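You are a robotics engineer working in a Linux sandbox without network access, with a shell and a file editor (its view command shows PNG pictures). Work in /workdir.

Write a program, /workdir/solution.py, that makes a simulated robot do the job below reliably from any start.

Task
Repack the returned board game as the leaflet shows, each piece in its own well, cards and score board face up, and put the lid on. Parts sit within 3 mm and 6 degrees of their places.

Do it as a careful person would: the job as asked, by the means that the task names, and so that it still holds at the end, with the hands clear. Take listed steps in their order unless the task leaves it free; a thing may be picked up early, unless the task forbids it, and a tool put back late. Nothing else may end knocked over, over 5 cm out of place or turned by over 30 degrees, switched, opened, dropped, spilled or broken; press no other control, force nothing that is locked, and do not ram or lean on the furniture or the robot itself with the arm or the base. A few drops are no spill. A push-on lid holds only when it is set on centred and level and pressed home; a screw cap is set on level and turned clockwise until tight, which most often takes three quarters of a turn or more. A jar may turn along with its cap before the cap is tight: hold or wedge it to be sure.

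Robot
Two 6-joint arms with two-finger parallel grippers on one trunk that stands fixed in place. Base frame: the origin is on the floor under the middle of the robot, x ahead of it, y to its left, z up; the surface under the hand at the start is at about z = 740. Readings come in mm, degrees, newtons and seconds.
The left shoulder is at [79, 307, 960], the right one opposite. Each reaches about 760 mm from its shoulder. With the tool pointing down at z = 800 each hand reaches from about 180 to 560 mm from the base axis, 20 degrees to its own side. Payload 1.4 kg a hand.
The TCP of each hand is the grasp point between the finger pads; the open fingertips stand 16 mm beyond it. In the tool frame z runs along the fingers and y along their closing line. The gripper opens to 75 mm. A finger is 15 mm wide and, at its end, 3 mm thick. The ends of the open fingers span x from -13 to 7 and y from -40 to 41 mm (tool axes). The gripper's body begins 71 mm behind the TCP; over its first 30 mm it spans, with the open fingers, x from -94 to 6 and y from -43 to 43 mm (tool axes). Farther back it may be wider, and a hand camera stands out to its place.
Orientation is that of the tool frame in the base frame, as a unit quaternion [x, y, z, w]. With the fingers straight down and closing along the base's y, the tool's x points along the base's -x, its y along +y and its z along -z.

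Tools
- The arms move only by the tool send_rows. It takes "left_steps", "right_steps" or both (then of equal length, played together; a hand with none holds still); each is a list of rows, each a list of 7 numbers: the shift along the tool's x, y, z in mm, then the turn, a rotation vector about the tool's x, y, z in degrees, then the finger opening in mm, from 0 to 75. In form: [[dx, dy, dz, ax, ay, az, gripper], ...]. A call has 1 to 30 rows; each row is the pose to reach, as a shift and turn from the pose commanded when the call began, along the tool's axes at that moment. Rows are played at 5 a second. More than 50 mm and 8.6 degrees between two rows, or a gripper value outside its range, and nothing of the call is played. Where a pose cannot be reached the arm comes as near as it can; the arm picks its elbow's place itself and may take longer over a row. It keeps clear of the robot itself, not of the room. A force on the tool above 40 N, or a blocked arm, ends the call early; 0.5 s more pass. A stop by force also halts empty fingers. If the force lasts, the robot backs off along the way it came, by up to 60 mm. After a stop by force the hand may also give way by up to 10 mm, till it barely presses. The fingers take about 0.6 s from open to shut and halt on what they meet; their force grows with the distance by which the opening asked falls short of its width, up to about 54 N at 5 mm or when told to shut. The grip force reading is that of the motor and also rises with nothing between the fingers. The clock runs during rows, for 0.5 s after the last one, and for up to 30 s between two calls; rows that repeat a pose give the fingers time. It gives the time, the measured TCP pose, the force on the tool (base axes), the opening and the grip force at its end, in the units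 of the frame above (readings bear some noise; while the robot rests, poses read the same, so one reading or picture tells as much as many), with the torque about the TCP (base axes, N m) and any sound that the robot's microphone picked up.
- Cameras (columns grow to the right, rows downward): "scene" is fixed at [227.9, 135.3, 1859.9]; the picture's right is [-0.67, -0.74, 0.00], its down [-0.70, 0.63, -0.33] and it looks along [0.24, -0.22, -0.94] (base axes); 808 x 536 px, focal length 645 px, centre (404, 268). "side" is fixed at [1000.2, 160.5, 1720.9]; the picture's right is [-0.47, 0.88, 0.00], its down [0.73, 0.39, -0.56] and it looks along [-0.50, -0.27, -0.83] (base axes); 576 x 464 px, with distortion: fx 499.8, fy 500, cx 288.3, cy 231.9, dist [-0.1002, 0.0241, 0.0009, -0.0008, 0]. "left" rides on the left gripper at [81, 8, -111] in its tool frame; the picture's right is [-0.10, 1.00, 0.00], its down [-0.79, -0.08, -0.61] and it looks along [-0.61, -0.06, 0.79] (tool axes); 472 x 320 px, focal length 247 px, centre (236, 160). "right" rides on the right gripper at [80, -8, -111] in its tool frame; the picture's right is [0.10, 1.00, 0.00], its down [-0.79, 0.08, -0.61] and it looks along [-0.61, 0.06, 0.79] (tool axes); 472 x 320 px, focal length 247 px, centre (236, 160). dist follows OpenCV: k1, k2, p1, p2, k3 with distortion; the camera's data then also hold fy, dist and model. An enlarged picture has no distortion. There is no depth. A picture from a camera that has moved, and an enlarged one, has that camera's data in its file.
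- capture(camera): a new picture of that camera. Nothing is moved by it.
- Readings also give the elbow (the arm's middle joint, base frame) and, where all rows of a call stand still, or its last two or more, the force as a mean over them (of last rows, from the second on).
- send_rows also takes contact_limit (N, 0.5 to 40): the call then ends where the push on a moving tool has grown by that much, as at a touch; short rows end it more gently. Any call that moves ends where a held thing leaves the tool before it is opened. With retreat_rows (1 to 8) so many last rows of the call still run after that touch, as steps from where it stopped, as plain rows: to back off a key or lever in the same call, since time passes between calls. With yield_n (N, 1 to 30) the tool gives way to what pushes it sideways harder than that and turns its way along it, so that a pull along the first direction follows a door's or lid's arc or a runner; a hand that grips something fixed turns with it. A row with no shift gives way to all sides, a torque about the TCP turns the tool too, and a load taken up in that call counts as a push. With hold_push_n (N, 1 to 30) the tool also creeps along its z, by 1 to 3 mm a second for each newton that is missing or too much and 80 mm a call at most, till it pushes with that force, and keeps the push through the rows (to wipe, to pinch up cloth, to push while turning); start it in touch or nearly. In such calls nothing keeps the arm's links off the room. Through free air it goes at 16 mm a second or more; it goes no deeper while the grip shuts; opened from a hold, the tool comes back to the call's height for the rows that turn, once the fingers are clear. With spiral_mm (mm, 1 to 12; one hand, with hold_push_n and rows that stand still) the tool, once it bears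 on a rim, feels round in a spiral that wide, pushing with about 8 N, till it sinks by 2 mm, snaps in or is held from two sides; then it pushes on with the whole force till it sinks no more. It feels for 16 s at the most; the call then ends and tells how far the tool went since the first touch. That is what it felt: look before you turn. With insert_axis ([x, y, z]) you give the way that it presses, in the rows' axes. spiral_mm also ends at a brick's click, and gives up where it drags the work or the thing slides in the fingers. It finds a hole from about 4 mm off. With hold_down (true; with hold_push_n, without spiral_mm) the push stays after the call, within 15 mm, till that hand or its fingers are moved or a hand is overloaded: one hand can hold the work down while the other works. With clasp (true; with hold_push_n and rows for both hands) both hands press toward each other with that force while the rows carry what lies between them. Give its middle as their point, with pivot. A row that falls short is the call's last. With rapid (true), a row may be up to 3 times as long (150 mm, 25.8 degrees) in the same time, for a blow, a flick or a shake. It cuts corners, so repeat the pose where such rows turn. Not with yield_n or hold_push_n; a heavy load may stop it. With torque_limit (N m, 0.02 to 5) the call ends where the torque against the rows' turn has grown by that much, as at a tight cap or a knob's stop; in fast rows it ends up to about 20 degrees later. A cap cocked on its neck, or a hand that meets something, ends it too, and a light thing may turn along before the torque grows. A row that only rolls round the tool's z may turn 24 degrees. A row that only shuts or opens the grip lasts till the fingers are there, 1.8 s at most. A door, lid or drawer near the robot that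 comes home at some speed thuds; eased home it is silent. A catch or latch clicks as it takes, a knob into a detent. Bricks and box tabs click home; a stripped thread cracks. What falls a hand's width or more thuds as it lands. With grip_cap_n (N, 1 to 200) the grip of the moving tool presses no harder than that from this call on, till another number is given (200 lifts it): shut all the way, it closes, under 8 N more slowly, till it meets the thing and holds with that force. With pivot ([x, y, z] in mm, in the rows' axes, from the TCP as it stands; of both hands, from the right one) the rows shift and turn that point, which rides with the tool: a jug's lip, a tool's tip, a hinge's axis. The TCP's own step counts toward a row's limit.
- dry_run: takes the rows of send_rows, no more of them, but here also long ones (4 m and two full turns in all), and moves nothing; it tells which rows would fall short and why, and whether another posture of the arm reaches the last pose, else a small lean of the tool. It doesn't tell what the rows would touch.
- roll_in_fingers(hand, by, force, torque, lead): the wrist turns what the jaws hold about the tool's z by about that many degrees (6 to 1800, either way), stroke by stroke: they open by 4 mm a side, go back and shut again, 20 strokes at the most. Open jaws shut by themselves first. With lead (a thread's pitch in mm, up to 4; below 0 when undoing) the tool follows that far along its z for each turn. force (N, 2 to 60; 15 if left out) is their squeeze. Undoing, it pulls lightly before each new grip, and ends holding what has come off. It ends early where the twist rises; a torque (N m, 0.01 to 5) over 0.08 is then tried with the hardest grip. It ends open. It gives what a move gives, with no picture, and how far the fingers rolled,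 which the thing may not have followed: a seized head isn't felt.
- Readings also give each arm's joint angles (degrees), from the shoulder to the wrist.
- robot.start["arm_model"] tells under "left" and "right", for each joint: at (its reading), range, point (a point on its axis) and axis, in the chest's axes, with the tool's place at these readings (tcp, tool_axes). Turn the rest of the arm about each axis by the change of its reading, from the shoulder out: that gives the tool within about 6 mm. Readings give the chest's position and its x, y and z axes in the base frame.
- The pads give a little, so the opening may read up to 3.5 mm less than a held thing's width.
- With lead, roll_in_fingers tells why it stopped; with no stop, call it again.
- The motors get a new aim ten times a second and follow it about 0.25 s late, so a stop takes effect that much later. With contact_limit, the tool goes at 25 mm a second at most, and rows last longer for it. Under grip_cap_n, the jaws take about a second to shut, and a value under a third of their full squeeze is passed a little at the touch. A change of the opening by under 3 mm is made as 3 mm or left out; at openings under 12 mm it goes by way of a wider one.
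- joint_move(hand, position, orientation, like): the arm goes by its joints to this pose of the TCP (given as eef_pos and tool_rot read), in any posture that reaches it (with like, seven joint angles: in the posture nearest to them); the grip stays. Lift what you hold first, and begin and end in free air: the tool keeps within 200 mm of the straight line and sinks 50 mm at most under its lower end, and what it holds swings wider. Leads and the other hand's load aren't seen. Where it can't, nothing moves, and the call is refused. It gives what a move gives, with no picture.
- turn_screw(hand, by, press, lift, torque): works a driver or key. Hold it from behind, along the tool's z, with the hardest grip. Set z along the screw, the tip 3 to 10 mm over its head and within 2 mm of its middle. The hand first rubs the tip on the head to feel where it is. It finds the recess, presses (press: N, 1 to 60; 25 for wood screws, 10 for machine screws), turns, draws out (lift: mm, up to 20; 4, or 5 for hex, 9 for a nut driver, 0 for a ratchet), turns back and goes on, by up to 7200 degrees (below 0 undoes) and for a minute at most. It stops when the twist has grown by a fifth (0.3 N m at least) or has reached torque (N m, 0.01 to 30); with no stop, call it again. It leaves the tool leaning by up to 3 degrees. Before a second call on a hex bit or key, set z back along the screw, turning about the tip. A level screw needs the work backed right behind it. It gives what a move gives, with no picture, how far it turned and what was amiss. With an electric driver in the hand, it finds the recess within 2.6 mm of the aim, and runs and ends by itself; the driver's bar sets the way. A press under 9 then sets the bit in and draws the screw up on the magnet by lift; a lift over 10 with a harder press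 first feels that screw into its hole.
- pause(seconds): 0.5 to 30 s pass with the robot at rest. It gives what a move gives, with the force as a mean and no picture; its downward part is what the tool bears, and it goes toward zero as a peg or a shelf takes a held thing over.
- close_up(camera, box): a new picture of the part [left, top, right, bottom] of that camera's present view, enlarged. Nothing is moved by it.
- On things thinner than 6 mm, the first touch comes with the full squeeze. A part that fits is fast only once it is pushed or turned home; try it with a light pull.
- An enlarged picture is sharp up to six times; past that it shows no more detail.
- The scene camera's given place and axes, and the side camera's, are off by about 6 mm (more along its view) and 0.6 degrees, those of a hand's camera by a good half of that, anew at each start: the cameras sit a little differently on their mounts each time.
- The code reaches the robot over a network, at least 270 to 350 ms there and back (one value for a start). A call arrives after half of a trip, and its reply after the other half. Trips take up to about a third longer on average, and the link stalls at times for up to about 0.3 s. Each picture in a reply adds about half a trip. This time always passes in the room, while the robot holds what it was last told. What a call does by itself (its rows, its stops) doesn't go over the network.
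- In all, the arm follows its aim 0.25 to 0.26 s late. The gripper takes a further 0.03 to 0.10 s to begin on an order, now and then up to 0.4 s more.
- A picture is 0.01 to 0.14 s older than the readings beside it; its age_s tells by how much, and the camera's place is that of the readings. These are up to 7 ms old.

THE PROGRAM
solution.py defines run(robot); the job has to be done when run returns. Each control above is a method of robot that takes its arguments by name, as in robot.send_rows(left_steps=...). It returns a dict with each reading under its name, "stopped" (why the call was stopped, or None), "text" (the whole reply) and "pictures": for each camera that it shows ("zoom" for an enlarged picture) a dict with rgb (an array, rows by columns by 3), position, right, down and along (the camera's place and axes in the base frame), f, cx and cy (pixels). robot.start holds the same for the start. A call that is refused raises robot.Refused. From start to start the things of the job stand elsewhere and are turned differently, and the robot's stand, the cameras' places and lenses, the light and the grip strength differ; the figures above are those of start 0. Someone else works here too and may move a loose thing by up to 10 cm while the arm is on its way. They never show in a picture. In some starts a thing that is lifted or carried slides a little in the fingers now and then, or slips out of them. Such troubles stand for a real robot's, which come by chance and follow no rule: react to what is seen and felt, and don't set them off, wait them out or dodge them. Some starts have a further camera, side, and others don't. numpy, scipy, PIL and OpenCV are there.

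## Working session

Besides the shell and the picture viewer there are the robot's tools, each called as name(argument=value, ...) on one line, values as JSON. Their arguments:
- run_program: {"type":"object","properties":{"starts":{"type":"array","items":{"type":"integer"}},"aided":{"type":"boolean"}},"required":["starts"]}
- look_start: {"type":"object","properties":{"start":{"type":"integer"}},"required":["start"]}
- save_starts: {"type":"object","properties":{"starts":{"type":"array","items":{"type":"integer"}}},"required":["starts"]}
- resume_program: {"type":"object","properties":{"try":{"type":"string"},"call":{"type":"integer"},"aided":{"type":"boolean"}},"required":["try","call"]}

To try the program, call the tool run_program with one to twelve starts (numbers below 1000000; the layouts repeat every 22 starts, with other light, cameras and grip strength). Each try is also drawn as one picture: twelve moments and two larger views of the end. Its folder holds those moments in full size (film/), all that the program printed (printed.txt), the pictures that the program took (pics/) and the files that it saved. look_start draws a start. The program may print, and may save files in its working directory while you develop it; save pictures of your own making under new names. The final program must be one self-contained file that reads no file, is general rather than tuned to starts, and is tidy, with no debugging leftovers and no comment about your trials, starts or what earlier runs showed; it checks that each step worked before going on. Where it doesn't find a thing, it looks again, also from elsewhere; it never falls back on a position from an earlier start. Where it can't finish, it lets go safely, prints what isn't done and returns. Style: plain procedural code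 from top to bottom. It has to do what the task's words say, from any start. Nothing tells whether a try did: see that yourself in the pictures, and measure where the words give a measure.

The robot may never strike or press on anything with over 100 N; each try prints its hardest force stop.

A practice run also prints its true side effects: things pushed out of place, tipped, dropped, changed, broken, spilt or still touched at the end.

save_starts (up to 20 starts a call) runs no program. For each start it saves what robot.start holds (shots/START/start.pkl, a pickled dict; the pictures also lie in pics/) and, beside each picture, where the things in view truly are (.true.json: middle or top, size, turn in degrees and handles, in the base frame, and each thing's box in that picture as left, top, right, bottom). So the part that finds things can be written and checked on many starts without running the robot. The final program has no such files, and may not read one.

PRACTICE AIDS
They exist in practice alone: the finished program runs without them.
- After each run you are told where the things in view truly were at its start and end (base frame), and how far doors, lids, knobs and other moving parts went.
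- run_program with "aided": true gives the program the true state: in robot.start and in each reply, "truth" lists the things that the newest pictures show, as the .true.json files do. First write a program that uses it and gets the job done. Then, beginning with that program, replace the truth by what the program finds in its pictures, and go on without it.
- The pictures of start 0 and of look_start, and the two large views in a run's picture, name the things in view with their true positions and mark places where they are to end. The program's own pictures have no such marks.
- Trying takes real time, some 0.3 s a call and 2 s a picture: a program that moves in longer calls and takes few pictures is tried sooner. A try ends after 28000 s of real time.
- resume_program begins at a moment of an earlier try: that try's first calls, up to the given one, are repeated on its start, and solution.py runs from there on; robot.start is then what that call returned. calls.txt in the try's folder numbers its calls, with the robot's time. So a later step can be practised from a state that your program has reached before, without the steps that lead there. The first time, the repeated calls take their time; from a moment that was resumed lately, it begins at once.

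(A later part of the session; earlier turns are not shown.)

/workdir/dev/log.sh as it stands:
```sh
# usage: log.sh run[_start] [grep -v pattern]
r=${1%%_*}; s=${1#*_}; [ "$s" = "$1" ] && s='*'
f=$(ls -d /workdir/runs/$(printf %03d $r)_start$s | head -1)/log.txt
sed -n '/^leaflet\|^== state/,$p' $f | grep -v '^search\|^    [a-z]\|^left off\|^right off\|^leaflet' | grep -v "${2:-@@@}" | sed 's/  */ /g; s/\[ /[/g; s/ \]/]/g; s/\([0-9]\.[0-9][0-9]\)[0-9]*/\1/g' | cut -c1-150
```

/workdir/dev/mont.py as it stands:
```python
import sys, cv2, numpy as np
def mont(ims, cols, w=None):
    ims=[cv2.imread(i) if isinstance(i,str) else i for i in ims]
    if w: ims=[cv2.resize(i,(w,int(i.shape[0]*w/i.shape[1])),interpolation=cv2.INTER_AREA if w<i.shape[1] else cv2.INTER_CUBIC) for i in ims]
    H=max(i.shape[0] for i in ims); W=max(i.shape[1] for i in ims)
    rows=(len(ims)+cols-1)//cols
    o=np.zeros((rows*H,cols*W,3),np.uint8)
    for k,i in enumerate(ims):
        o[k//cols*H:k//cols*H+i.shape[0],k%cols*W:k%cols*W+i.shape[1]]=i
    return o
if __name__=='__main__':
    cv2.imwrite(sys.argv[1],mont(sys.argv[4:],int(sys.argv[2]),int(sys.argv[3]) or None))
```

```bash
cd /workdir; sh dev/log.sh 35_14 ' width\|== state' | sed -n '/PACK score/,$p' | cut -c1-135 | head -90
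```

```text
PACK score board 0.1 right 0.0 t=1004/570
 again score board [0.72, 0.72] [1.0, 1.0, 1.0]
 fit 306 right score board f331 n136 share 1.00 step [1.22 -1.04 -0.15] [-0.07 -0.06 -0.06] chi 0.7 
 fit 307 right score board f309 n132 share 1.00 step [1.34 -0.2 -0.23] [-0.06 -0.11 0.03] chi 1.0 
 fit 308 right score board f291 n131 share 0.90 step [0.17 0.34 -0.12] [0.08 0.05 0.07] chi 1.2 
 grip error [0.04 0.71 -0.52 0.09 -0.66 0.11]
 fit 309 right score board f247 n101 share 0.90 step [-1.82 4.27 -0.97] [0.37 0.23 0.05] chi 2.4 
 slide? 0.89 0.9 92 91 [4.57 0.52 1. 0.01 0.44 -0.06] 3.7
SLID [4.57 0.52 1. 0.01 0.44 -0.06] t=1030/579
 fit 310 right score board f247 n100 share 0.90 step [-0.17 0.36 0.14] [-0.07 -0. -0.] chi 0.2 
 slide? 0.89 0.9 89 90 [0.4 0.03 -0.14 0.03 -0.06 0.] 0.3
 fit 311 right score board f247 n100 share 0.89 step [-0.05 0.16 0.08] [-0.02 -0.01 0.01] chi 0.3 
 fit 312 right score board f247 n97 share 1.00 step [0.59 -0.72 0.3] [-0.02 -0.02 -0.18] chi 1.9 
 slide? 1.0 1.0 98 97 [0.72 -0.54 -0.28 0.02 0.02 0.19] 3.0
 fit 313 right score board f247 n98 share 1.00 step [0.54 -0.73 0.24] [-0.01 -0.02 -0.15] chi 3.5 
 fit 314 right box f322 n172 share 0.93 step [0.5 0.96 0.52] [0.1 -0.19 0.19] chi 1.5 
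 fit 315 right box f308 n171 share 0.88 step [-0.01 1.6 0.29] [0.18 -0.15 0.14] chi 1.9 
 fit 316 right score board f247 n98 share 0.99 step [0.16 -0.58 -0.14] [0.45 -0.05 -0.03] chi 1.4 
 fit 317 right box f247 n181 share 0.76 step [0.76 1.08 0.55] [0.15 -0.16 0.05] chi 1.4 
 look [0. 1.31 -0.16] [0.93 -0.39 0.5] [3.6 4.7 -1.5]
 fit 318 right score board f247 n98 share 0.99 step [0.12 -0.34 -0.04] [0.17 -0.04 -0.] chi 0.9 
 fit 319 right box f247 n183 share 0.79 step [0.5 1.07 0.49] [0.14 -0.13 0.06] chi 1.3 
 look [0.18 1.68 -0.21] [0.45 0.26 0.75] [6.4 6.9 -2.1]
 fit 320 right score board f247 n99 share 0.95 step [0.04 -0.34 -0.12] [0.22 -0.04 -0.02] chi 0.7 
 fit 321 right box f247 n170 share 0.89 step [0.01 0.59 -0.09] [0.05 -0.04 0.11] chi 0.9 
 look [0.38 2.1 -0.41] [0.09 0.44 -4.59] [0.1 -0.6 2.6]
 fit 322 right box f330 n203 share 0.86 step [-0.4 0.86 0.6] [0.09 -0. 0.17] chi 1.4 
 fit 323 right box f326 n196 share 0.83 step [-0.08 0.07 0.07] [0. -0.01 0.03] chi 0.5 
 fit 324 right score board f326 n134 share 0.90 step [-0.55 0.41 0.4] [2.5 0.09 -0.23] chi 2.6 
SEAT score board True 0.9 [-0.41 -0.55 0.36] t=1065/599
CLASP inf {'left': 0, 'right': 0} [559.9 -162.93 756.02] -82.99 t=1065/599
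PULL lid right 50 [559.9 -162.93] [490. -100.] 22.0 t=1065/601
 again lid [0.75, 0.75] [0.72, 0.66, 0.72]
 fit 325 right lid f340 n222 share 0.72 step [-1.29 0.45 1.93] [0.53 -0.82 0.2] chi 3.7 
 fit 326 right lid f301 n219 share 0.71 step [2.03 0.81 1.1] [0.16 -0.51 -0.07] chi 2.2 
 again lid [0.73, 0.8] [0.82, 0.82, 0.82]
 fit 327 scene lid f1686 n277 share 0.82 step [0.75 4.03 1.07] [-0.25 0.08 3.7] chi 1.4 
CLASP 0.3 {'left': 12, 'right': 12} [508.43 -109.56 756.05] -85.52 t=1095/612
 fit 328 scene box f2083 n466 share 0.98 step [-0.55 1.58 0.03] [0.27 0.12 0.01] chi 3.0 
 again lid [0.71, 0.69] [0.93, 0.93, 0.93]
 fit 329 left lid f401 n149 share 0.93 step [0.11 1.78 0.63] [-0.15 -0.03 0.04] chi 1.2 
 again lid [0.71, 0.78] [1.0, 1.0, 1.0]
 fit 330 right lid f396 n151 share 1.00 step [-1.03 -0.51 -0.31] [0.21 0.2 -0.1] chi 1.3 
 fit 331 left lid f363 n106 share 0.78 step [0. -1.17 -0.05] [-0.05 -0.03 -0.08] chi 0.9 
 fit 332 right lid f358 n119 share 0.97 step [-0.94 2.23 0.06] [0.1 0.1 0.27] chi 2.3 
 play left t=1127 err [-0.2 10.38 2.64] F [-8.2, 10.1, 5.7] 
 fit 333 scene lid f2151 n188 share 0.79 step [1.59 -2.32 -0.12] [0.07 0.22 -0.5] chi 1.6 
 fit 334 scene box f2151 n49 share 1.00 step [0.02 -0.04 0.04] [0.01 0.01 0.01] chi 0.5 
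 fit 335 left lid f247 n101 share 0.84 step [-1.94 -2.46 0.93] [-0.43 0.18 -0.29] chi 0.7 
 fit 336 right lid f247 n114 share 0.95 step [-1.97 4.93 1.66] [0.5 0.17 0.39] chi 1.4 
LID [116.43 196.11 -18.64 -0.37 0.14 3.57] [[-8.2, 10.1, 5.7], [5.1, -6.6, 0.9]] [-0.13 -0.02 -0. 0.07 0.44 0.03] [-0.33 0. -0. -0.12 0
 play left t=1134 err [-1.79 10.29 -0.86] F [-10.3, 9.5, -1.2] 
 fit 337 scene lid f2020 n184 share 0.79 step [-0.23 -1.03 0.18] [0.19 0.97 -0.02] chi 1.9 
 fit 338 scene box f2020 n48 share 0.96 step [0.03 0.01 -0.08] [0.03 -0. 0.02] chi 0.7 
 fit 339 left lid f247 n106 share 0.79 step [0.46 0.3 0.18] [-0.86 -0.06 0.05] chi 1.9 
 fit 340 right lid f247 n113 share 0.87 step [-0.67 0.96 -0.1] [-0.12 -0.06 0.28] chi 0.9 
LID [117.97 196.51 53.37 -1.15 0.34 3.9] [[-10.3, 9.5, -1.2], [10.7, -2.4, -1.4]] [-0.02 -0.04 -0.01 0.16 0.7 0.09] [-0.46 0.01 -0. -0.
 fit 341 scene lid f1983 n213 share 0.91 step [-0.57 -0.99 -0.45] [0.1 1.3 -0.43] chi 0.8 
 fit 342 scene box f1983 n149 share 0.98 step [-0.05 0.1 0.15] [-0.01 0.02 0.03] chi 1.1 
 fit 343 left lid f247 n110 share 0.66 step [0.61 0.24 -1.14] [0.04 -0.33 -0.05] chi 1.2 
 fit 344 left box f247 n60 share 0.88 step [-0.55 0.3 -0.69] [0.04 0.12 0.04] chi 1.4 
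 fit 345 right lid f247 n121 share 0.94 step [1.18 0.14 0.88] [0.14 -0.02 -0.14] chi 0.9 
 fit 346 right box f247 n91 share 0.69 step [-0.36 0.07 -0.1] [0.11 0.2 -0.22] chi 2.2 
LID [-3.88 -9.34 62.93 2.59 -3.04 -2.66] [[3.8, 0.2, -1.3], [4.9, -0.2, -1.4]] [-0.09 -0.08 -0.04 0.31 0.38 0.11] [-0.33 -0. 0. -0.1 0.
 fit 347 scene lid f2041 n214 share 0.94 step [-0.05 -0.86 0.01] [0.02 -0.01 -0.04] chi 0.6 
 fit 348 scene box f2041 n131 share 0.98 step [-0.03 0.06 0.11] [0.01 0.02 0.03] chi 0.8 
 fit 349 left lid f247 n107 share 0.50 step [0.15 0.32 -0.62] [-0.16 -0.08 0.04] chi 1.2 
 fit 350 left box f247 n31 share 1.00 step [0.03 0.09 -0.09] [0.01 0.02 0.06] chi 0.5 
 fit 351 right lid f247 n120 share 0.93 step [-1.01 0.49 0.42] [0.04 0.02 0.33] chi 1.0 
 fit 352 right box f247 n74 share 0.65 step [0.5 0.42 0.01] [0.06 -0.01 -0.14] chi 1.4 
LID [-4.53 -6.32 45.65 4.16 -2.96 0.4] [[0.6, 4.5, 2.5], [0.2, -1.0, 1.2]] [-0.05 -0.07 -0.05 0.34 0.31 0.11] [-0.38 -0.01 0.01 -0.06 0
 fit 353 scene lid f2047 n215 share 0.94 step [0.11 0.35 0.04] [0.09 0.18 -0.27] chi 0.6 
 fit 354 scene box f2047 n127 share 0.74 step [-0.12 -0.01 -0.05] [0.02 -0.04 0.06] chi 1.7 
 fit 355 left lid f247 n106 share 0.53 step [-1.27 -0.53 -0.36] [-0.19 0.09 -0.19] chi 1.0 
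 fit 356 left box f247 n30 share 1.00 step [-0.07 0.1 -0.08] [0.01 0.02 0.02] chi 0.4 
 fit 357 right lid f247 n120 share 0.92 step [0.11 -0.56 -0.09] [-0.15 0.02 0.02] chi 0.6 
 fit 358 right box f247 n71 share 0.70 step [0.6 0.44 0.05] [0.05 -0.01 -0.19] chi 1.7 
LID [-5.31 -3.58 41.33 4.42 -3.01 -0.03] [[0.5, 4.0, 2.6], [0.1, -2.7, 3.1]] [-0.08 -0.07 -0.04 0.3 0.41 0.17] [-0.38 -0.02 0.02 -0.07 
 fit 359 scene lid f2060 n215 share 0.85 step [-0.25 -0.45 -0.03] [0.04 0.18 -0.19] chi 0.6 
 fit 360 scene box f2060 n99 share 0.88 step [-0.17 -0.07 -0.09] [-0. -0.1 -0.01] chi 2.0 
 fit 361 left lid f247 n108 share 0.53 step [0.18 0.31 -0.36] [-0.15 -0.02 0.07] chi 1.0 
 fit 362 left box f247 n31 share 1.00 step [0.17 -0. -0.03] [-0.01 0.02 0.09] chi 0.6 
 fit 363 right lid f247 n121 share 0.87 step [0.06 -0.13 0.16] [-0.11 0.01 0.07] chi 0.7 
 fit 364 right box f247 n64 share 0.66 step [0.37 0.51 0.24] [0.07 0.08 -0.27] chi 2.5 
LID [-4.99 -4.2 33.62 4.53 -3.45 0.32] [[2.3, 2.5, 1.4], [-2.2, -4.9, 2.5]] [-0.06 -0.06 -0.05 0.32 0.3 0.1] [-0.41 -0.02 0.04 -0.12 0.
 fit 365 scene lid f2092 n203 share 0.81 step [-1.02 0.26 0.58] [0.11 4.66 0.07] chi 3.0 
 fit 366 scene box f2092 n66 share 1.00 step [3.66 -4.66 -0.] [0. 0. 0.25] chi 1.5 
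 fit 367 left lid f247 n111 share 0.51 step [-0.59 -0.44 -0.24] [-0.49 0.09 0.05] chi 1.5 
 fit 368 left box f247 n31 share 1.00 step [-0.05 0.1 -0.04] [-0. 0.02 0.01] chi 0.3 
 fit 369 right lid f247 n119 share 0.49 step [-0.74 -0.33 -0.8] [-0.23 -0. 0.23] chi 1.0 
```

```bash
cd /workdir; sh dev/log.sh 35_15 ' width' | sed -n '/CLASP/,$p' | cut -c1-135 | head -60
```

```text
CLASP inf {'left': 0, 'right': 0} [601.12 -312.45 756.02] 91.18 t=990/556
PULL lid right 50 [601.12 -312.45] [490. -100.] 22.0 t=990/559
 again lid [0.73, 0.71] [0.83, 0.83, 0.83]
 fit 348 right lid f326 n219 share 0.83 step [2.49 3.81 2.12] [-0.5 -0.05 0.22] chi 2.2 
 fit 349 right lid f247 n217 share 0.81 step [0.13 -2.32 0.63] [-0.04 -0.02 -0.22] chi 1.7 
 play right t=1017 err [17.45 -13.78 12.75] F [-0.7, -6.6, 15.4] 
 again lid [0.79, 0.79] [0.78, 0.78, 0.78]
 fit 350 scene lid f2310 n279 share 0.78 step [-5.04 3.28 0.83] [-0.08 0.05 0.36] chi 1.0 
== state 638
CLASP 0.8 {'left': 12, 'right': 12} [505.57 -115.38 756.05] 90.90 t=1025/573
 fit 351 scene box f3158 n481 share 0.94 step [1.52 -0.61 -0.86] [-0.03 -0.19 -0.11] chi 4.6 
 again lid [0.69, 0.69] [0.88, 0.88, 0.88]
 fit 352 left lid f393 n146 share 0.88 step [0.39 -0.01 -0.27] [-0.14 0.05 -0.16] chi 0.9 
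 again lid [0.76, 0.77] [0.94, 0.94, 0.94]
 fit 353 right lid f387 n151 share 0.94 step [0.43 -0.37 0.96] [0.11 -0.01 -0.08] chi 1.0 
 fit 354 left lid f355 n105 share 0.73 step [-0.63 -1.72 -0.45] [0. 0.05 -0.19] chi 1.3 
 fit 355 right lid f351 n115 share 0.88 step [0.3 1.94 0.27] [0.06 0.03 0.3] chi 2.0 
 play left t=1054 err [0.72 10.63 3.28] F [-8.4, 11.5, 5.9] 
 fit 356 scene lid f3143 n205 share 0.73 step [-1.21 1.21 0.27] [0.12 -0.09 0.31] chi 1.1 
 fit 357 left lid f247 n102 share 0.68 step [-3.2 -5.24 1.22] [-0.47 0.06 -0.48] chi 1.6 
 fit 358 right lid f247 n113 share 0.80 step [-0. 2.8 0.47] [0.21 0.04 0.15] chi 1.0 
LID [-118.87 -184.23 -18.2 0.17 -0.06 0.44] [[-8.4, 11.5, 5.9], [7.4, -6.6, 2.5]] [-0.39 -0.02 0.01 0.21 0.44 -0.07] [-0.21 -0.01 0.01 
 play left t=1061 err [0.32 11.56 -0.91] F [-11.0, 10.4, -1.6] 
 fit 359 scene lid f2994 n213 share 0.83 step [0.16 -0.94 0.3] [0.11 1.7 -0.12] chi 3.0 
 fit 360 scene box f2994 n28 share 0.50 step [0.4 0.02 0.25] [0.05 -0.06 0.13] chi 3.1 REJECT
 fit 361 left lid f247 n103 share 0.73 step [1.25 0.24 -1.69] [-0.27 -0.27 0.1] chi 1.7 
 fit 362 right lid f247 n112 share 0.73 step [-0.59 0.72 0.45] [0.08 -0.1 0.21] chi 0.6 
LID [-120.08 -183.41 54.15 2.01 -0.77 -0.82] [[-11.0, 10.4, -1.6], [9.5, -4.0, -0.8]] [-0.36 -0.08 -0.01 0.43 0.32 -0.08] [-0.26 -0. 0.
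 fit 363 scene lid f3161 n193 share 0.92 step [-2.46 -0.55 -1.97] [0.37 1.43 -0.04] chi 1.0 
 fit 364 scene box f3161 n123 share 0.96 step [0.22 0.05 0.24] [0.01 0.01 -0.09] chi 1.8 
 fit 365 left lid f247 n101 share 0.84 step [1.32 -0.27 1.07] [-0.04 -0.34 -0.11] chi 1.2 
 fit 366 left box f247 n69 share 0.75 step [-1.46 -0.08 -0.11] [-0.14 0.26 -0.04] chi 1.4 
 fit 367 right lid f247 n118 share 0.76 step [1.79 1.17 2.15] [0.13 0.01 -0.26] chi 2.1 
 fit 368 right box f247 n80 share 0.93 step [-0.39 -0.57 -0.21] [-0. 0.09 -0.06] chi 1.8 
LID [4.75 10.59 62.65 -2.52 2.97 -0.95] [[4.5, -0.3, -2.1], [4.8, -1.7, -0.5]] [-0.4 -0.1 -0.02 0.61 0.3 0.01] [-0.23 0.02 0.06 0.02 0.
 fit 369 scene lid f3261 n199 share 0.90 step [-1.24 -0.14 -1.45] [-0.13 0.44 0.16] chi 1.4 
 fit 370 scene box f3261 n72 share 0.93 step [0.07 0. 0.05] [0. -0.01 -0.04] chi 0.8 
 fit 371 left lid f247 n102 share 0.54 step [1.71 0.47 0.47] [-0.16 -0.21 0.23] chi 1.3 
 fit 372 left box f247 n30 share 1.00 step [0.36 -0.29 0.28] [-0.06 -0.03 0.03] chi 0.7 
 fit 373 right lid f247 n115 share 0.68 step [0.78 0.54 0.84] [0.02 -0.06 0.06] chi 1.1 
 fit 374 right box f247 n73 share 0.84 step [-0.25 -0.25 -0.24] [-0.01 0.05 -0.01] chi 0.9 
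LID [4.88 6.46 46.05 -3.63 3.14 0.62] [[-0.4, 3.6, 2.5], [0.2, -1.9, 2.7]] [-0.33 -0.12 -0.03 0.75 0.25 -0.04] [-0.22 0.02 0.08 0.04 0.
 fit 375 scene lid f3278 n195 share 0.91 step [-0.29 0.37 -0.75] [-0.21 0.12 -0.35] chi 1.0 
 fit 376 scene box f3278 n57 share 0.84 step [-0.01 -0.01 0.05] [0.01 -0.02 0.] chi 0.4 
 fit 377 left lid f247 n102 share 0.57 step [-0.53 -0.71 0.57] [0.03 -0.04 -0.27] chi 0.9 
 fit 378 left box f247 n30 share 1.00 step [0.2 -0.13 0.1] [-0.03 -0. 0.05] chi 0.4 
 fit 379 right lid f247 n116 share 0.68 step [1.02 -0.01 0.53] [0.01 -0.04 -0.12] chi 0.8 
 fit 380 right box f247 n69 share 0.87 step [-0.45 -0.24 -0.28] [0.03 0.11 -0.03] chi 1.3 
LID [6. 4.04 41.25 -4.32 3.05 -0.04] [[2.3, 0.1, 0.1], [-0.8, -3.5, 3.5]] [-0.41 -0.13 -0.03 0.8 0.36 -0.] [-0.14 0.02 0.08 0.04 0.44 -
 fit 381 scene lid f3298 n203 share 0.81 step [-0.57 -1.1 -0.98] [-0.17 0.1 0.19] chi 1.3 
 fit 382 scene box f3298 n58 share 0.43 step [-0.02 -0.02 0.03] [0.02 -0.02 0.06] chi 1.3 REJECT
 fit 383 left lid f247 n102 share 0.56 step [1.75 1.05 -0.22] [0.34 -0.19 0.19] chi 1.1 
 fit 384 left box f247 n30 share 1.00 step [0.47 -0.3 0.26] [-0.07 -0.02 0.1] chi 0.8 
 fit 385 right lid f247 n115 share 0.66 step [0.11 0.59 0.72] [0.05 -0. 0.17] chi 1.0 
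 fit 386 right box f247 n67 share 0.67 step [-0.47 -0.06 0.02] [-0.02 0.19 -0.06] chi 1.5 
LID [4.45 3.71 33.82 -4.51 2.96 0.19] [[-0.1, 2.5, 2.5], [-0.9, -2.1, 3.0]] [-0.39 -0.14 -0.02 0.87 0. -0.12] [-0.12 0.01 0.13 -0.05 0.
 fit 387 scene lid f3242 n197 share 0.74 step [0.5 0.98 1.33] [1.65 7.76 -0.73] chi 5.2 
 fit 388 scene box f3242 n51 share 0.35 step [1.06 -3.19 -0.] [0.01 0. 1.46] chi 1.7 REJECT
 fit 389 left lid f247 n84 share 0.37 step [-0.05 -1.85 1.75] [-1.6 0.46 0.59] chi 4.2 
 fit 390 left box f247 n30 share 1.00 step [0.04 -1.71 0.01] [0.01 -0.02 -0.78] chi 0.9 
```

```bash
cd /workdir; sh dev/log.sh 35_15 ' width' | sed -n '/fit 391/,$p' | grep -v " box f" | cut -c1-105 | head -70; echo; sh dev/log.sh 35_14 ' width' | sed -n '/fit 370/,$p' | grep -v " box f"| cut -c1-125 | head -24
```

```text
 fit 391 right lid f247 n118 share 0.14 step [0.56 0.07 -0.48] [-0.35 -1.2 0.86] chi 4.2 REJECT
LID [-2.58 -6.24 19.47 7.3 -1.1 -0.21] [[-3.2, 7.3, 1.0], [-5.5, -3.6, 2.0]] [-0.1 -0.15 -0.04 0.95 1.01 
 fit 393 scene lid f2985 n206 share 0.67 step [1.99 0.66 7.25] [-0.9 6.33 -0.28] chi 2.6 
 fit 394 left lid f247 n106 share 0.22 step [-1.68 0.34 -2.11] [-0.23 0.18 -0.14] chi 1.5 REJECT
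 fit 395 right lid f247 n119 share 0.18 step [-0.8 0.37 -0.91] [-0.19 0.35 0.23] chi 1.4 REJECT
TROUBLE the lid is not where it should be t=1107/618
 fit 396 scene lid f2644 n279 share 0.78 step [-0.76 0.8 0.32] [-0.09 0.01 0.73] chi 0.9 
== state 696
CLASP 0.4 {'left': 12, 'right': 12} [504.19 -115.7 756.06] 93.29 t=1129/625
 again lid [0.66, 0.68] [0.83, 0.83, 0.83]
 fit 398 left lid f393 n147 share 0.83 step [0.57 -0.1 -0.17] [-0.07 0.03 -0.23] chi 0.6 
 again lid [0.76, 0.77] [0.94, 0.94, 0.94]
 fit 399 right lid f388 n149 share 0.94 step [-0.72 -1.1 0.48] [0.04 0.04 0.02] chi 0.8 
 fit 400 left lid f356 n107 share 0.65 step [-0.27 -0.97 -0.35] [0. 0.01 -0.18] chi 0.9 
 fit 401 right lid f349 n108 share 0.87 step [-0.11 1.54 0.34] [0.05 0.01 0.21] chi 1.6 
 play left t=1160 err [0.45 10.11 3.01] F [-8.3, 10.6, 6.4] 
 fit 402 scene lid f3008 n212 share 0.76 step [0.73 0.61 0.13] [0.05 -0.03 -0.2] chi 0.6 
 fit 404 left lid f247 n105 share 0.67 step [-2.76 -4.91 0.98] [-0.46 0.07 -0.49] chi 1.7 
 fit 405 right lid f247 n117 share 0.86 step [-0.25 2.78 0.93] [0.25 0.03 0.14] chi 0.9 
LID [-115.58 -182.5 -18.18 0.23 -0.02 2.55] [[-8.3, 10.6, 6.4], [5.9, -6.7, 1.9]] [-0.35 -0.04 0.01 0.25 
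 fit 406 scene lid f2852 n217 share 0.75 step [0.47 -0.36 0.38] [0.06 1.12 -0.12] chi 2.0 
 fit 408 left lid f247 n108 share 0.70 step [-0.37 -0.01 -0.55] [-0.45 -0.19 0.03] chi 1.6 
 fit 409 right lid f247 n116 share 0.77 step [-1.14 0.45 -0.17] [0.18 0.12 0.11] chi 0.8 
LID [-115.78 -183.12 54.62 0.9 -0.2 2.13] [[-4.3, 5.4, -0.2], [10.5, -3.1, -1.4]] [-0.31 -0.05 -0.01 0.29
 fit 410 scene lid f3069 n193 share 0.87 step [-2.23 -0.6 -1.87] [0.46 1.41 -0.24] chi 1.0 
 fit 412 left lid f247 n110 share 0.84 step [2.13 -0.1 0.75] [-0.03 -0.35 0.04] chi 1.4 
 fit 414 right lid f247 n117 share 0.73 step [1.92 0.89 1.8] [0.03 -0.19 -0.08] chi 1.9 
LID [4.19 10.8 63.08 -2.16 2.44 -2.53] [[3.7, -1.2, -0.4], [5.0, -1.7, -0.7]] [-0.3 -0.09 -0.01 0.5 0.48 
 fit 416 scene lid f3255 n199 share 0.93 step [-0.38 -0.72 -1.2] [-0.22 -0.01 -0.19] chi 1.1 
 fit 418 left lid f247 n110 share 0.63 step [1.95 0.41 0.19] [0.16 -0.22 0.08] chi 1.3 
 fit 420 right lid f247 n119 share 0.75 step [1.38 0.41 1.06] [0.1 -0.16 -0.11] chi 1.1 
LID [4.74 5.79 46.23 -4.06 3.57 0.24] [[-3.4, 7.0, -0.5], [-1.2, -2.7, 1.3]] [-0.27 -0.12 0. 0.64 0.32 0.
 fit 422 scene lid f3278 n197 share 0.95 step [-0.49 -0.23 -0.87] [-0.07 0.1 0.06] chi 0.9 
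 fit 424 left lid f247 n110 share 0.60 step [0.99 0.07 0.18] [0.03 -0.09 0.02] chi 0.9 
 fit 426 right lid f247 n115 share 0.75 step [0.17 0.67 1.] [0.03 -0.06 0.12] chi 1.0 
LID [5.47 4.51 40.83 -4.38 2.57 0.46] [[0.3, 2.9, 2.7], [-0.9, -1.6, 3.6]] [-0.27 -0.15 0.02 0.74 0.24 -0
 fit 428 scene lid f3289 n199 share 0.85 step [0.1 0.36 -0.58] [-0.34 -0.15 -0.11] chi 0.8 
 fit 430 left lid f247 n109 share 0.61 step [-0.61 -0.72 0.16] [0.25 0.01 -0.37] chi 1.5 
 fit 432 right lid f247 n118 share 0.69 step [0.57 0.22 0.48] [-0.05 -0. -0.03] chi 0.9 
LID [7.29 3.4 34.21 -4.67 3.23 -0.14] [[-0.7, 3.5, 2.8], [0.3, -4.3, 2.1]] [-0.37 -0.18 0.04 0.78 0.29 -0
 fit 434 scene lid f3247 n189 share 0.72 step [0.06 0.36 1.39] [1.55 8.12 -0.43] chi 5.1 
 fit 436 left lid f247 n82 share 0.44 step [1.15 -1. 1.53] [-1.33 0.34 0.73] chi 3.9 
 fit 438 right lid f247 n117 share 0.17 step [1.14 0.09 -0.18] [-0.38 -1.44 1.01] chi 5.1 REJECT
LID [-3.07 -2.96 19.4 7.69 -1.19 -0.37] [[-4.7, 7.7, 0.1], [-5.3, -3.5, 1.4]] [-0.08 -0.18 0.02 0.94 1.03
 fit 440 scene lid f2882 n208 share 0.67 step [1.53 0.61 7.05] [-0.61 6.69 -0.26] chi 2.7 
 fit 442 left lid f247 n120 share 0.26 step [4.34 3.89 -3.31] [-0.16 0.18 0.62] chi 3.6 REJECT
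 fit 443 right lid f247 n123 share 0.20 step [-0.83 0.79 -0.91] [-0.54 -0.17 0.53] chi 1.9 REJECT
TROUBLE the lid is not where it should be t=1212/675
 fit 444 scene lid f2644 n279 share 0.78 step [-1.68 -0.52 0.21] [-0.08 0.01 0.69] chi 0.8 
== state 753
CLASP 0.2 {'left': 12, 'right': 12} [505.8 -118.02 756.05] 95.25 t=1233/682
 again lid [0.66, 0.68] [0.74, 0.74, 0.74]
 fit 447 left lid f396 n148 share 0.74 step [0.85 0.58 -0.29] [-0.03 0.04 -0.14] chi 0.6 
 again lid [0.75, 0.76] [0.93, 0.93, 0.93]
 fit 448 right lid f388 n149 share 0.93 step [-0.73 -1.61 0.44] [0.02 0.02 0.02] chi 0.9 
 fit 449 left lid f357 n107 share 0.66 step [-0.49 -1.09 -0.23] [-0.04 -0.05 -0.21] chi 1.0 
 fit 450 right lid f349 n108 share 0.94 step [-0.07 1.56 0.36] [0.05 0.01 0.17] chi 1.6 
 play left t=1263 err [0.5 10.78 3.44] F [-8.7, 11.3, 6.5] 
 fit 451 scene lid f2902 n209 share 0.74 step [0.04 0.92 0.1] [0.03 -0.05 0.08] chi 0.5 
 fit 453 left lid f247 n101 share 0.68 step [-3.53 -5.24 1.59] [-0.57 0.16 -0.52] chi 1.5 
 fit 454 right lid f247 n114 share 0.85 step [-0.73 2.42 1.24] [0.34 0.11 0.13] chi 0.7 
LID [-112.94 -180.74 -18.12 0.23 0.16 4.81] [[-8.7, 11.3, 6.5], [6.2, -5.6, 0.6]] [-0.35 -0.01 0.01 0.17 
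 play left t=1270 err [-2.48 11.25 -0.44] F [-12.3, 10.0, -1.3] 
 fit 455 scene lid f2737 n214 share 0.73 step [0.04 -0.49 0.52] [-0.18 1.25 0.09] chi 2.2 
 fit 457 left lid f247 n105 share 0.68 step [1.4 -0. -1.38] [-0.14 -0.4 0.1] chi 1.4 
 fit 458 right lid f247 n111 share 0.73 step [-0.74 0.61 0.4] [0.12 -0.09 0.23] chi 0.7 
LID [-113.86 -180.11 54.72 1.27 -0.22 4.51] [[-12.3, 10.0, -1.3], [3.2, -3.9, -2.2]] [-0.36 -0.06 -0. 0.4
 fit 459 scene lid f3088 n187 share 0.91 step [-2.06 -0.16 -1.62] [0.25 1.2 -0.19] chi 0.9 
 fit 461 left lid f247 n102 share 0.85 step [0.68 -0.64 1.11] [-0.09 -0.18 -0.1] chi 0.9 
 fit 463 right lid f247 n117 share 0.80 step [1.85 0.79 1.5] [0.04 -0.13 -0.17] chi 1.7 

LID [0.66 1.86 19.01 -4.18 0.18 -0.07] [[-5.4, 6.8, -0.2], [-3.9, -4.0, 1.2]] [-0.01 -0.05 -0.05 0.33 0.47 0.09] [-0.5 -0.03 
 fit 371 scene lid f2119 n213 share 0.78 step [0.54 0.06 0.93] [0.24 -0.11 -0.38] chi 1.0 
 fit 373 left lid f247 n111 share 0.60 step [-2.45 0.4 -0.87] [-0.13 0.21 -0.01] chi 2.0 
 fit 375 right lid f247 n118 share 0.57 step [0.81 -0.69 -0.46] [-0.09 0.1 -0.16] chi 1.0 
LID [0.61 0.43 7.93 -0.3 0.48 -0.05] [[4.1, 1.7, -0.5], [4.7, -3.0, -1.0]] [0. 0.06 -0.13 0.14 0.6 0.12] [-0.47 -0.04 0.08 -0
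 fit 377 scene lid f2130 n210 share 0.90 step [-0.01 -0.18 0.62] [0.88 -0.17 -0.17] chi 1.4 
 fit 379 left lid f247 n111 share 0.64 step [-0.57 0.12 0.23] [-0.19 -0.15 -0.01] chi 1.6 
 fit 381 right lid f247 n117 share 0.57 step [0.47 0.45 0.79] [-0.03 -0.01 0.06] chi 1.1 
LID [0.4 0.83 2.23 0.23 1.31 -0.13] [[-1.2, 4.2, 7.9], [0.5, -4.4, 4.8]] [0.02 0.1 -0.17 0.11 0.72 0.19] [-0.49 -0.03 0.1 -0.
 fit 383 left lid f359 n182 share 1.00 step [0.1 0.24 1.14] [-0.32 0.2 0.11] chi 0.4 
 play left t=1203 err [0.92 2.17 12.47] F [-0.7, 1.5, 24.0] 
PRESS [-0.7 1.5 24.] [1.23 -0.25 3.69] t=1203/674
 fit 384 left lid f360 n184 share 1.00 step [0.77 0.1 3.44] [0.79 -0.18 0.2] chi 1.1 
 fit 385 scene lid f2057 n271 share 0.90 step [0.04 -0.49 0.49] [0.03 -0.11 -0.1] chi 1.0 
HOME 3.72 0.84 t=1214/680
== state 671
CLASP 0.1 {'left': 12, 'right': 12} [318.3 -2.5 777.72] -89.20 t=1214/680
 again lid [0.68] [0.66, 0.74]
 fit 387 left lid f402 n148 share 0.74 step [-0.32 0.74 -0.71] [-0.24 0.73 -0.24] chi 0.5 
 again lid [0.72] [0.84, 0.84]
 fit 388 right lid f396 n148 share 0.84 step [-12.47 -6.29 2.87] [-2.77 -6.43 -3.06] chi 6.2 
 fit 389 left lid f363 n69 share 0.03 step [0.89 -0.09 0.94] [-0. -0.12 0.02] chi 0.8 REJECT
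 fit 390 left lid f363 n113 share 0.42 step [4.09 4.48 4.12] [-1.98 -0.66 9.83] chi 3.3 REJECT
 again lid [0.64] [0.6, 0.45]
```

```bash
cd /workdir; python dev/mont.py v/a.png 4 472 $(for i in 0320 0321 0323 0324; do echo runs/035_start14/dbg/$i.jpg; done) $(for i in 0381 0383 0385 0386 0387 0389 0391 0393; do echo runs/035_start15/dbg/$i.jpg; done)
```

```text
(no output)
```

View /workdir/v/a.png

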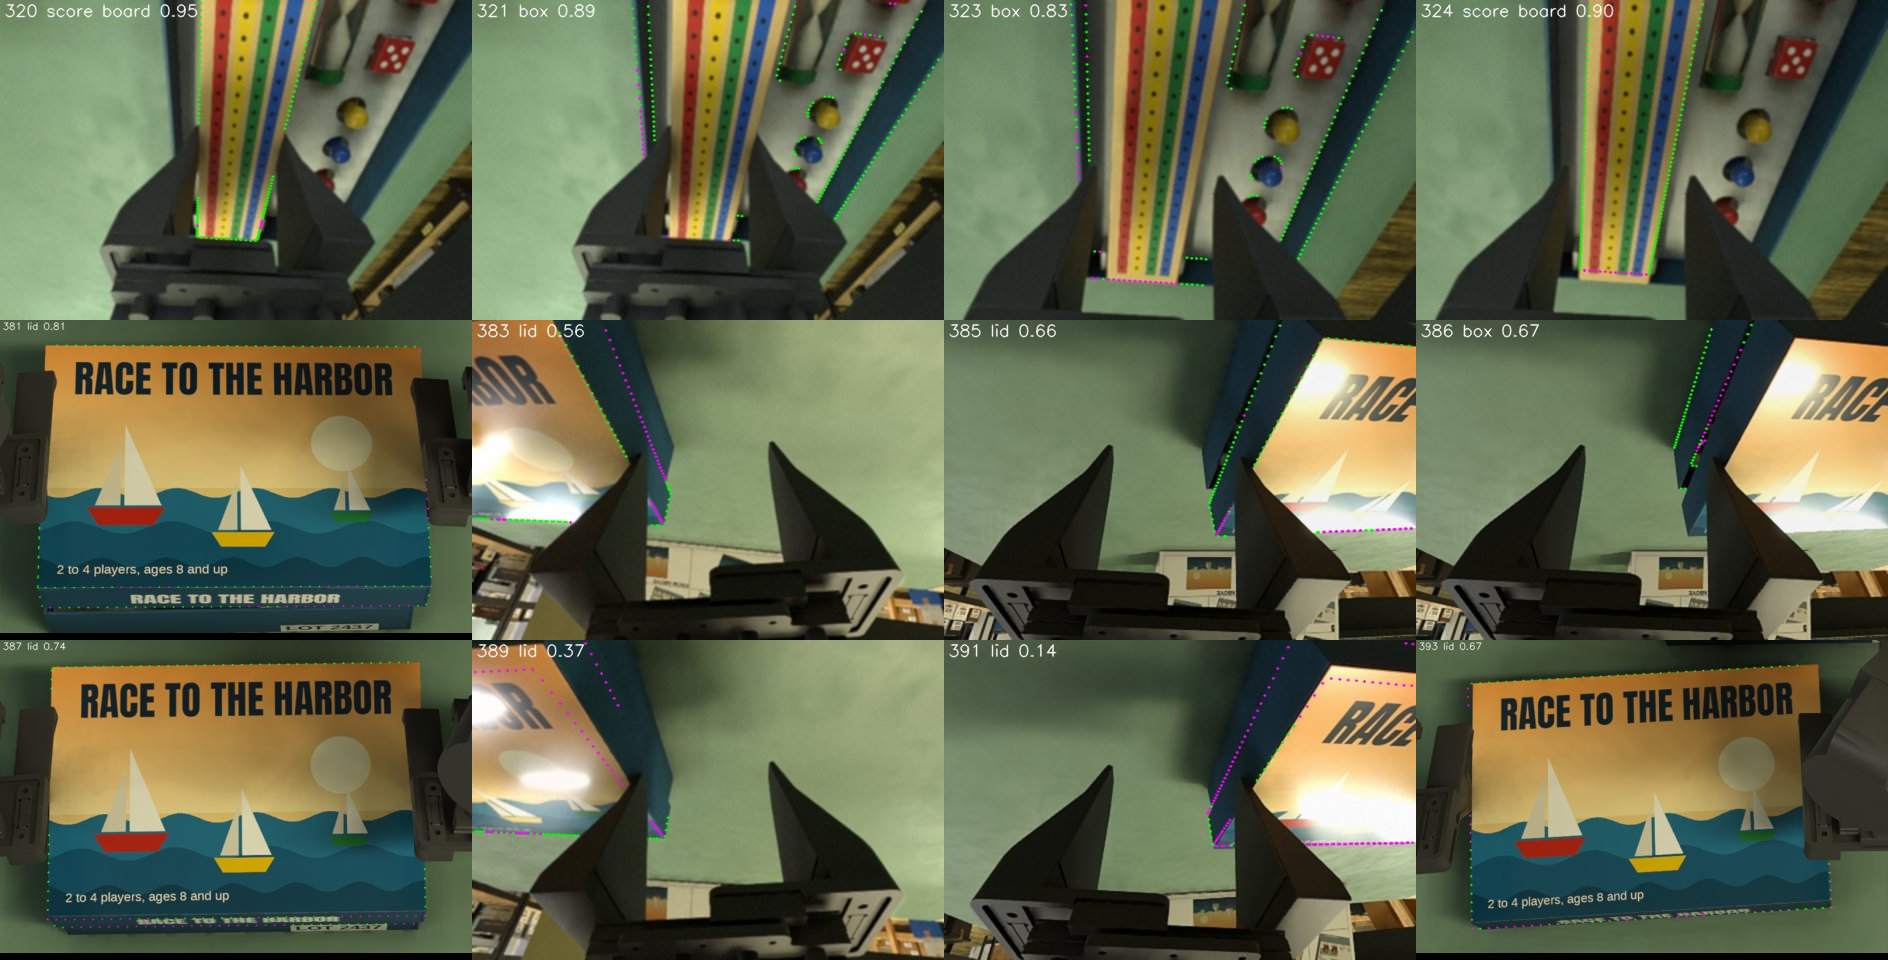

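```bash
cd /workdir; for r in 35_5 35_15; do sh dev/log.sh $r ' width\|again' | grep -B9 -A3 "not seen in" | cut -c1-130; echo; done; sh dev/log.sh 35_15 ' width\|again\|fit' | grep -B24 "does not go into" | cut -c1-130;  sh dev/log.sh 35_16 ' width' | grep -B8 -A6 "out of reach" | cut -c1-130
```

```text
 look [1.36 -0.19 -0.44] [0.45 0.06 3.09] [-3.5 1.5 -0.1]
 fit 194 left green pawn f654 n32 share 0.62 step [0.2 0.01 0.46] [-0.1 0.19 0.01] chi 1.6 
 fit 195 left box f654 n66 share 0.86 step [-0.6 -0.57 -0.57] [-0.03 0.05 -0.08] chi 1.9 
 look [2.08 0.13 -1.11] [0.12 -0.55 -0.87] [3.1 -0.1 12.3]
 fit 196 left green pawn f652 n76 share 0.29 step [-0.05 0.09 0.13] [-0.5 0.39 0.01] chi 0.9 REJECT
SLID? lost
 fit 197 left green pawn f842 n74 share 0.35 step [-0.14 -0.09 -1.7] [-10.6 6.92 0.23] chi 1.5 REJECT
 slide? 0.0 0.35 0 26 [0. 0. -0. -0. -12. 0.] 9.3
 fit 198 left green pawn f842 n94 share 0.00 step [-0.96 1.29 -1.13] [2.82 -0.27 -0.03] chi 8.9 REJECT
TROUBLE the green pawn is not seen in the fingers t=612/343
== state 382
 touch 10.01 7.16 [-0.4 -0.2 9.9]
 fit 199 left green pawn f768 n134 share 0.99 step [-0.98 3.44 0.33] [0.27 0.31 0.05] chi 2.6 

 fit 217 left green pawn f756 n124 share 0.91 step [5.28 -1.7 0.13] [-0.6 0.82 0.02] chi 2.3 
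 slide? 0.0 0.91 0 113 [-4.89 -0.07 -1.2 0.67 0.63 -0.41] 4.8
SLID [-4.89 -0.07 -1.2 0.67 0.63 -0.41] t=642/380
 fit 218 left green pawn f765 n128 share 0.83 step [1.86 -0.66 -1.25] [-0.12 -0.24 0.] chi 0.9 
 slide? 0.9 0.83 113 106 [-1. -0.14 2.07 0.04 -0.26 -0.03] 1.8
 fit 219 left green pawn f765 n126 share 0.90 step [0.14 -0.06 -0.08] [0.09 0.48 0.] chi 0.4 
 fit 220 left green pawn f765 n139 share 0.19 step [-2.51 -0.1 1.38] [0.03 -0.39 -0.05] chi 2.5 REJECT
 slide? 0.1 0.19 12 26 [-0. 0. 8. -0. 26. -0.] 35.9
 fit 221 left green pawn f765 n117 share 0.10 step [-0.09 -0.34 -0.59] [0.05 0. -0.01] chi 3.0 REJECT
TROUBLE the green pawn is not seen in the fingers t=648/384
== state 404
 play left t=665 err [3.58 -1.97 5.72] F [-6.0, -0.8, 18.0] 
 touch 10.45 6.50 [-6. -0.8 18.]

== state 259
PACK second die 0.0 left 0.0 t=448/272
 grip error [-0.97 0.48 -0.8 1.06 -0.19 -0.07]
 slide? 1.0 1.0 116 116 [0.14 -0.04 -2.51 0.21 -0.06 -0.07] 1.9
 slide? 1.0 1.0 116 116 [0.42 0.02 -0.57 0.09 0.15 0.05] 0.6
 look [0.45 0.21 0.44] [0.08 0.45 1.54] [-6.8 3.8 1.8]
 look [0.55 1.06 0.44] [0.18 1.75 -0.19] [-3. 1.2 13.]
 look [0.26 0.73 0.1] [-0.32 -0.03 2.45] [0.5 -0.7 -1.8]
 look [0.03 1.51 -0.05] [0.06 1.32 0.37] [-0.5 -0.4 12.2]
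 look [0.01 1.48 -0.06] [-0.31 1.43 2.17] [5.6 -3.6 -2.]
 look [0.42 2.55 -0.38] [0.3 2.09 0.72] [-5. 2.9 12.7]
 look [0.69 0.71 -0.16] [-0.16 -0.24 2.39] [-5.4 4.8 2.2]
 look [0.64 1.62 -0.4] [-0.18 2. -0.2] [-2.3 0.9 11.5]
 look [0.5 1.44 -0.6] [-0.53 0.36 2.24] [3.8 -3.1 -0.7]
 play left t=517 err [-3.2 0.22 6.76] F [-4.9, 2.4, 13.4] 
 look [0.64 2.39 -0.77] [0.41 1.23 0.89] [-4.9 2.4 13.4]
 look [0.43 0.57 -0.34] [0.34 3.03 1.6] [2.2 -0.1 -2.1]
 look [0.51 1. -0.39] [0.08 3.11 1.81] [3.1 -0.9 -2.6]
 look [0.47 0.24 -0.58] [-1.14 1.09 3.2] [-5.4 4.5 1.2]
 look [0.93 1.33 -0.65] [0.25 3.16 -1.23] [-3.9 2.4 8.]
 look [0.93 1.29 -0.23] [-0.48 1.49 2.45] [0.4 -0.9 -0.3]
 look [1.34 0.77 -0.11] [2.62 0.72 2.17] [3.9 -3. -3.8]
 look [2.02 1.63 0.19] [1.14 -0.45 3.26] [-7.4 3.3 3.8]
 look [0.62 1.11 -0.16] [1.32 2.66 -1.19] [4.1 -2.6 4.]
TROUBLE the second die does not go into its well t=549/334
SEAT first die True 0.99 [-0.61 0.38 0.31] t=551/328
== state 337
PACK second die inf None None t=551/328
STAGE second die inf None None t=551/328
PULL second die left 50 [759.91 174.46] [671.33 190.35] 58.0 t=551/329
 again second die [0.74, 0.72] [0.78, 0.79, 0.79]
 fit 182 left second die f754 n145 share 0.79 step [-0.95 1.31 -0.9] [-0.02 0.19 1.33] chi 0.8 
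 fit 183 left second die f1215 n148 share 0.60 step [2.16 -3.56 0.41] [-0.05 -0.06 -0.08] chi 2.1 
TROUBLE a way leads out of reach t=572/336
== state 350
PACK second die inf None None t=581/339
STAGE second die inf None None t=581/339
STAGE green pawn 10.0 left [410. 200. 756.] t=581/341
 again green pawn [0.95, 0.92] [0.92, 0.92, 0.92]
 fit 184 left green pawn f673 n190 share 0.92 step [-2.86 1.51 1.45] [0.02 -0.13 -0.01] chi 1.3 
```

```bash
cd /workdir; python dev/mont.py v/a.png 4 472 $(for i in 0192 0194 0196 0197; do echo runs/035_start5/dbg/$i.jpg; done) $(for i in 0217 0219 0220 0221; do echo runs/035_start15/dbg/$i.jpg; done)  $(for i in 0182 0183; do echo runs/035_start16/dbg/$i.jpg; done); sh dev/log.sh 35_5 ' width\|again' | grep -B32 "fit 196" | head -24| cut -c1-130; awk '$1>=268 && $1<=296' runs/035_start15/joints.txt | cut -c1-150;  awk '$1>=337 && $1<=350' runs/035_start16/joints.txt | cut -c1-150
```

```text
 fit 175 left green pawn f733 n132 share 0.98 step [0.56 -0.02 0.41] [0.14 -0.67 0.] chi 0.9 
 fit 176 left green pawn f736 n134 share 0.94 step [1.1 -0.34 -0.81] [0.95 2.62 -0.01] chi 0.6 
 slide? 0.94 0.94 124 126 [-0.94 -0.06 1.54 -0.18 2.78 0.1] 1.9
 fit 177 left green pawn f736 n132 share 0.94 step [0.4 -0.1 -0.37] [0.49 1.28 -0.] chi 1.3 
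 touch 10.27 7.79 [-5.9 3.1 9.5]
 fit 178 left green pawn f639 n179 share 0.97 step [0.39 -0.09 1.61] [0.06 -0.04 -0.01] chi 2.5 
== state 341
PACK green pawn 0.1 left 0.0 t=565/319
 fit 179 left green pawn f902 n133 share 1.00 step [-0.79 0.44 -0.12] [0.12 0.27 0.] chi 1.3 
 fit 180 left green pawn f1224 n137 share 0.98 step [-0.78 0.44 0.33] [0.1 0.25 0.01] chi 1.6 
 fit 181 left green pawn f1087 n140 share 0.90 step [-1.13 0. -0.01] [0.04 0.2 -0.02] chi 1.2 
 grip error [-0.63 0.81 0. -0.34 0.45 -1.05]
 fit 182 left green pawn f847 n78 share 0.99 step [-0.23 -0.12 0.36] [-0.43 0.2 0.] chi 0.8 
 slide? 0.99 0.99 77 77 [0.19 -0.05 -0.36 0.43 0.19 -0.] 0.6
 fit 183 left green pawn f847 n78 share 0.99 step [-0.08 -0.14 0.13] [-0.44 0.29 0.] chi 0.6 
 fit 184 left green pawn f845 n78 share 0.99 step [0.2 0.32 -0.54] [-0.46 0.27 0.] chi 0.2 
 slide? 0.99 0.99 77 77 [-0.46 -0.02 0.53 0. 0.53 0.] 0.5
 fit 185 left green pawn f845 n78 share 0.99 step [0.06 0.11 -0.12] [-0.27 0.14 0.] chi 0.4 
 fit 186 left box f356 n204 share 0.90 step [1.93 -1.52 0.58] [-0.13 -0.24 -0.2] chi 3.2 
 fit 187 left box f311 n192 share 0.92 step [1.98 -1.1 0.63] [-0.15 -0.22 0.03] chi 2.3 
 fit 188 left green pawn f654 n75 share 0.79 step [-0.02 -0.15 0.07] [0.23 -0.18 -0.] chi 0.6 
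 fit 189 left box f654 n65 share 0.89 step [0.6 -0.73 0.67] [-0.11 -0.05 -0.] chi 1.2 
 look [0.99 0.19 -0.35] [-0.44 -0.92 1.66] [-0.5 0.3 2.4]
 fit 190 left green pawn f655 n74 share 0.77 step [-0.04 -0.13 0.1] [0.21 -0.19 -0.01] chi 0.5 
268 left 4 -32.473 51.067 82.485 47.114 91.563 42.815 -32.536 51.224 81.96 47.289 91.454 42.517 -5.4 -2.6 2.2 425.26 500.5 763.37
269 left 4 -32.54 48.766 80.893 50.88 91.501 42.522 -32.582 49.093 81.041 50.337 91.455 42.47 0.4 -0.1 -3.2 425.32 500.85 781.67
270 left 2 -32.532 45.165 77.647 57.692 91.499 42.505 -32.617 45.516 77.892 56.495 91.504 42.679 0.7 -0.1 -2.4 427.52 502.73 820.73
272 left 15 31.69 37.662 91.3 52.211 89.728 30.678 31.801 37.477 91.199 52.72 90.083 31.343 -4.6 1.9 2.2 359.51 88.83 824.84
275 left 6 32.033 41.494 93.52 46.45 90.021 31.863 32.018 41.202 93.605 46.747 90.115 31.562 -0.5 -0.2 1.9 359.22 87.5 791.3
277 left 3 32.171 42.389 93.673 45.657 90.042 32.048 32.151 41.942 93.97 45.643 90.112 31.694 -0.4 0.6 2.0 359.22 87.3 784.98
278 left 2 32.017 42.313 93.376 46.367 90.127 31.207 31.866 41.985 93.757 45.91 90.059 31.409 -6.8 3.8 1.8 359.71 87.36 785.43
280 left 3 31.863 42.849 93.467 45.303 90.033 31.167 31.917 42.417 93.237 46.253 90.037 31.345 -4.6 3.4 9.6 360.3 86.96 784.32
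281 left 5 31.884 43.36 93.694 44.912 90.041 31.224 31.905 42.638 93.372 46.249 89.952 31.445 -3.0 1.2 13.0 358.98 87.48 782.65
283 left 3 31.719 42.454 92.481 47.35 89.884 30.829 31.759 42.451 92.718 46.813 89.727 31.182 -3.6 1.6 -0.8 360.59 86.05 786.12
284 left 2 31.55 41.976 93.123 46.226 89.769 30.603 31.741 42.403 92.752 46.73 89.791 30.935 4.4 -4.3 -1.8 360.76 86.35 786.13
285 left 2 31.581 41.93 93.158 46.139 89.817 30.406 31.707 42.153 93.126 46.351 89.813 30.902 0.5 -0.7 -1.8 360.41 86.88 786.07
287 left 4 31.654 42.951 93.49 45.34 89.797 30.655 31.689 42.398 93.453 46.013 89.538 30.879 -0.4 -0.4 7.1 359.27 87.1 783.79
288 left 5 31.506 43.511 93.109 44.907 89.571 30.327 31.627 42.675 93.189 46.295 89.364 30.698 -0.5 -0.4 12.2 359.34 87.05 783.39
290 left 2 31.566 42.162 92.683 47.187 89.269 30.485 31.578 42.491 92.67 46.94 89.267 30.648 -0.2 -0.4 -1.9 360.43 86.82 786.09
291 left 2 31.598 41.997 93.136 46.308 89.264 30.721 31.65 42.474 92.781 46.846 89.267 30.605 5.6 -3.6 -2.0 359.99 86.92 785.79
293 left 4 31.53 43.212 93.09 45.874 89.219 30.117 31.682 42.781 92.998 46.577 89.248 30.52 -5.2 3.0 6.3 358.65 87.5 783.55
294 left 5 31.597 43.897 92.605 45.515 89.262 30.213 31.588 43.43 92.035 47.599 89.097 30.303 -5.0 2.9 12.7 358.91 87.16 783.21
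296 left 3 32.035 41.379 94.144 44.761 90.836 31.179 32.124 41.757 94.046 45.42 90.46 30.868 6.1 -4.1 -2.2 359.96 88.41 784.5
338 right 2 43.937 31.6 96.23 60.086 85.41 41.302 44.006 31.959 96.212 59.247 85.347 41.291 0.3 0.4 -1.8 268.59 -41.79 848.31
339 right 20 -80.0 -5.0 100.0 85.0 90.0 -0.0 -79.676 -4.914 100.11 84.539 89.782 0.831 1.1 -4.4 2.7 106.85 -505.32 1019.47
341 left 29 3.996 64.728 55.504 5.921 67.386 -15.735 4.059 64.459 55.808 6.391 67.96 -15.016 -10.2 -0.3 2.7 715.41 199.31 837.44
344 left 9 5.568 85.951 24.823 16.185 69.52 -13.732 5.395 84.877 26.14 14.912 68.965 -14.382 -1.8 0.6 2.7 749.76 182.24 789.02
345 left 2 5.592 84.076 27.784 13.388 69.512 -13.863 5.424 84.044 28.29 14.012 68.937 -14.367 2.3 0.9 -2.8 746.83 182.13 784.24
347 left 4 5.42 66.645 46.704 13.165 69.163 -14.309 5.336 66.785 47.921 11.791 69.04 -14.383 -1.3 -0.5 -3.8 724.68 186.18 850.32
348 left 27 -80.0 -5.0 100.0 85.0 90.0 0.0 -79.913 -4.768 99.717 84.615 89.629 -0.784 1.7 3.0 2.5 88.66 510.78 1020.91
```

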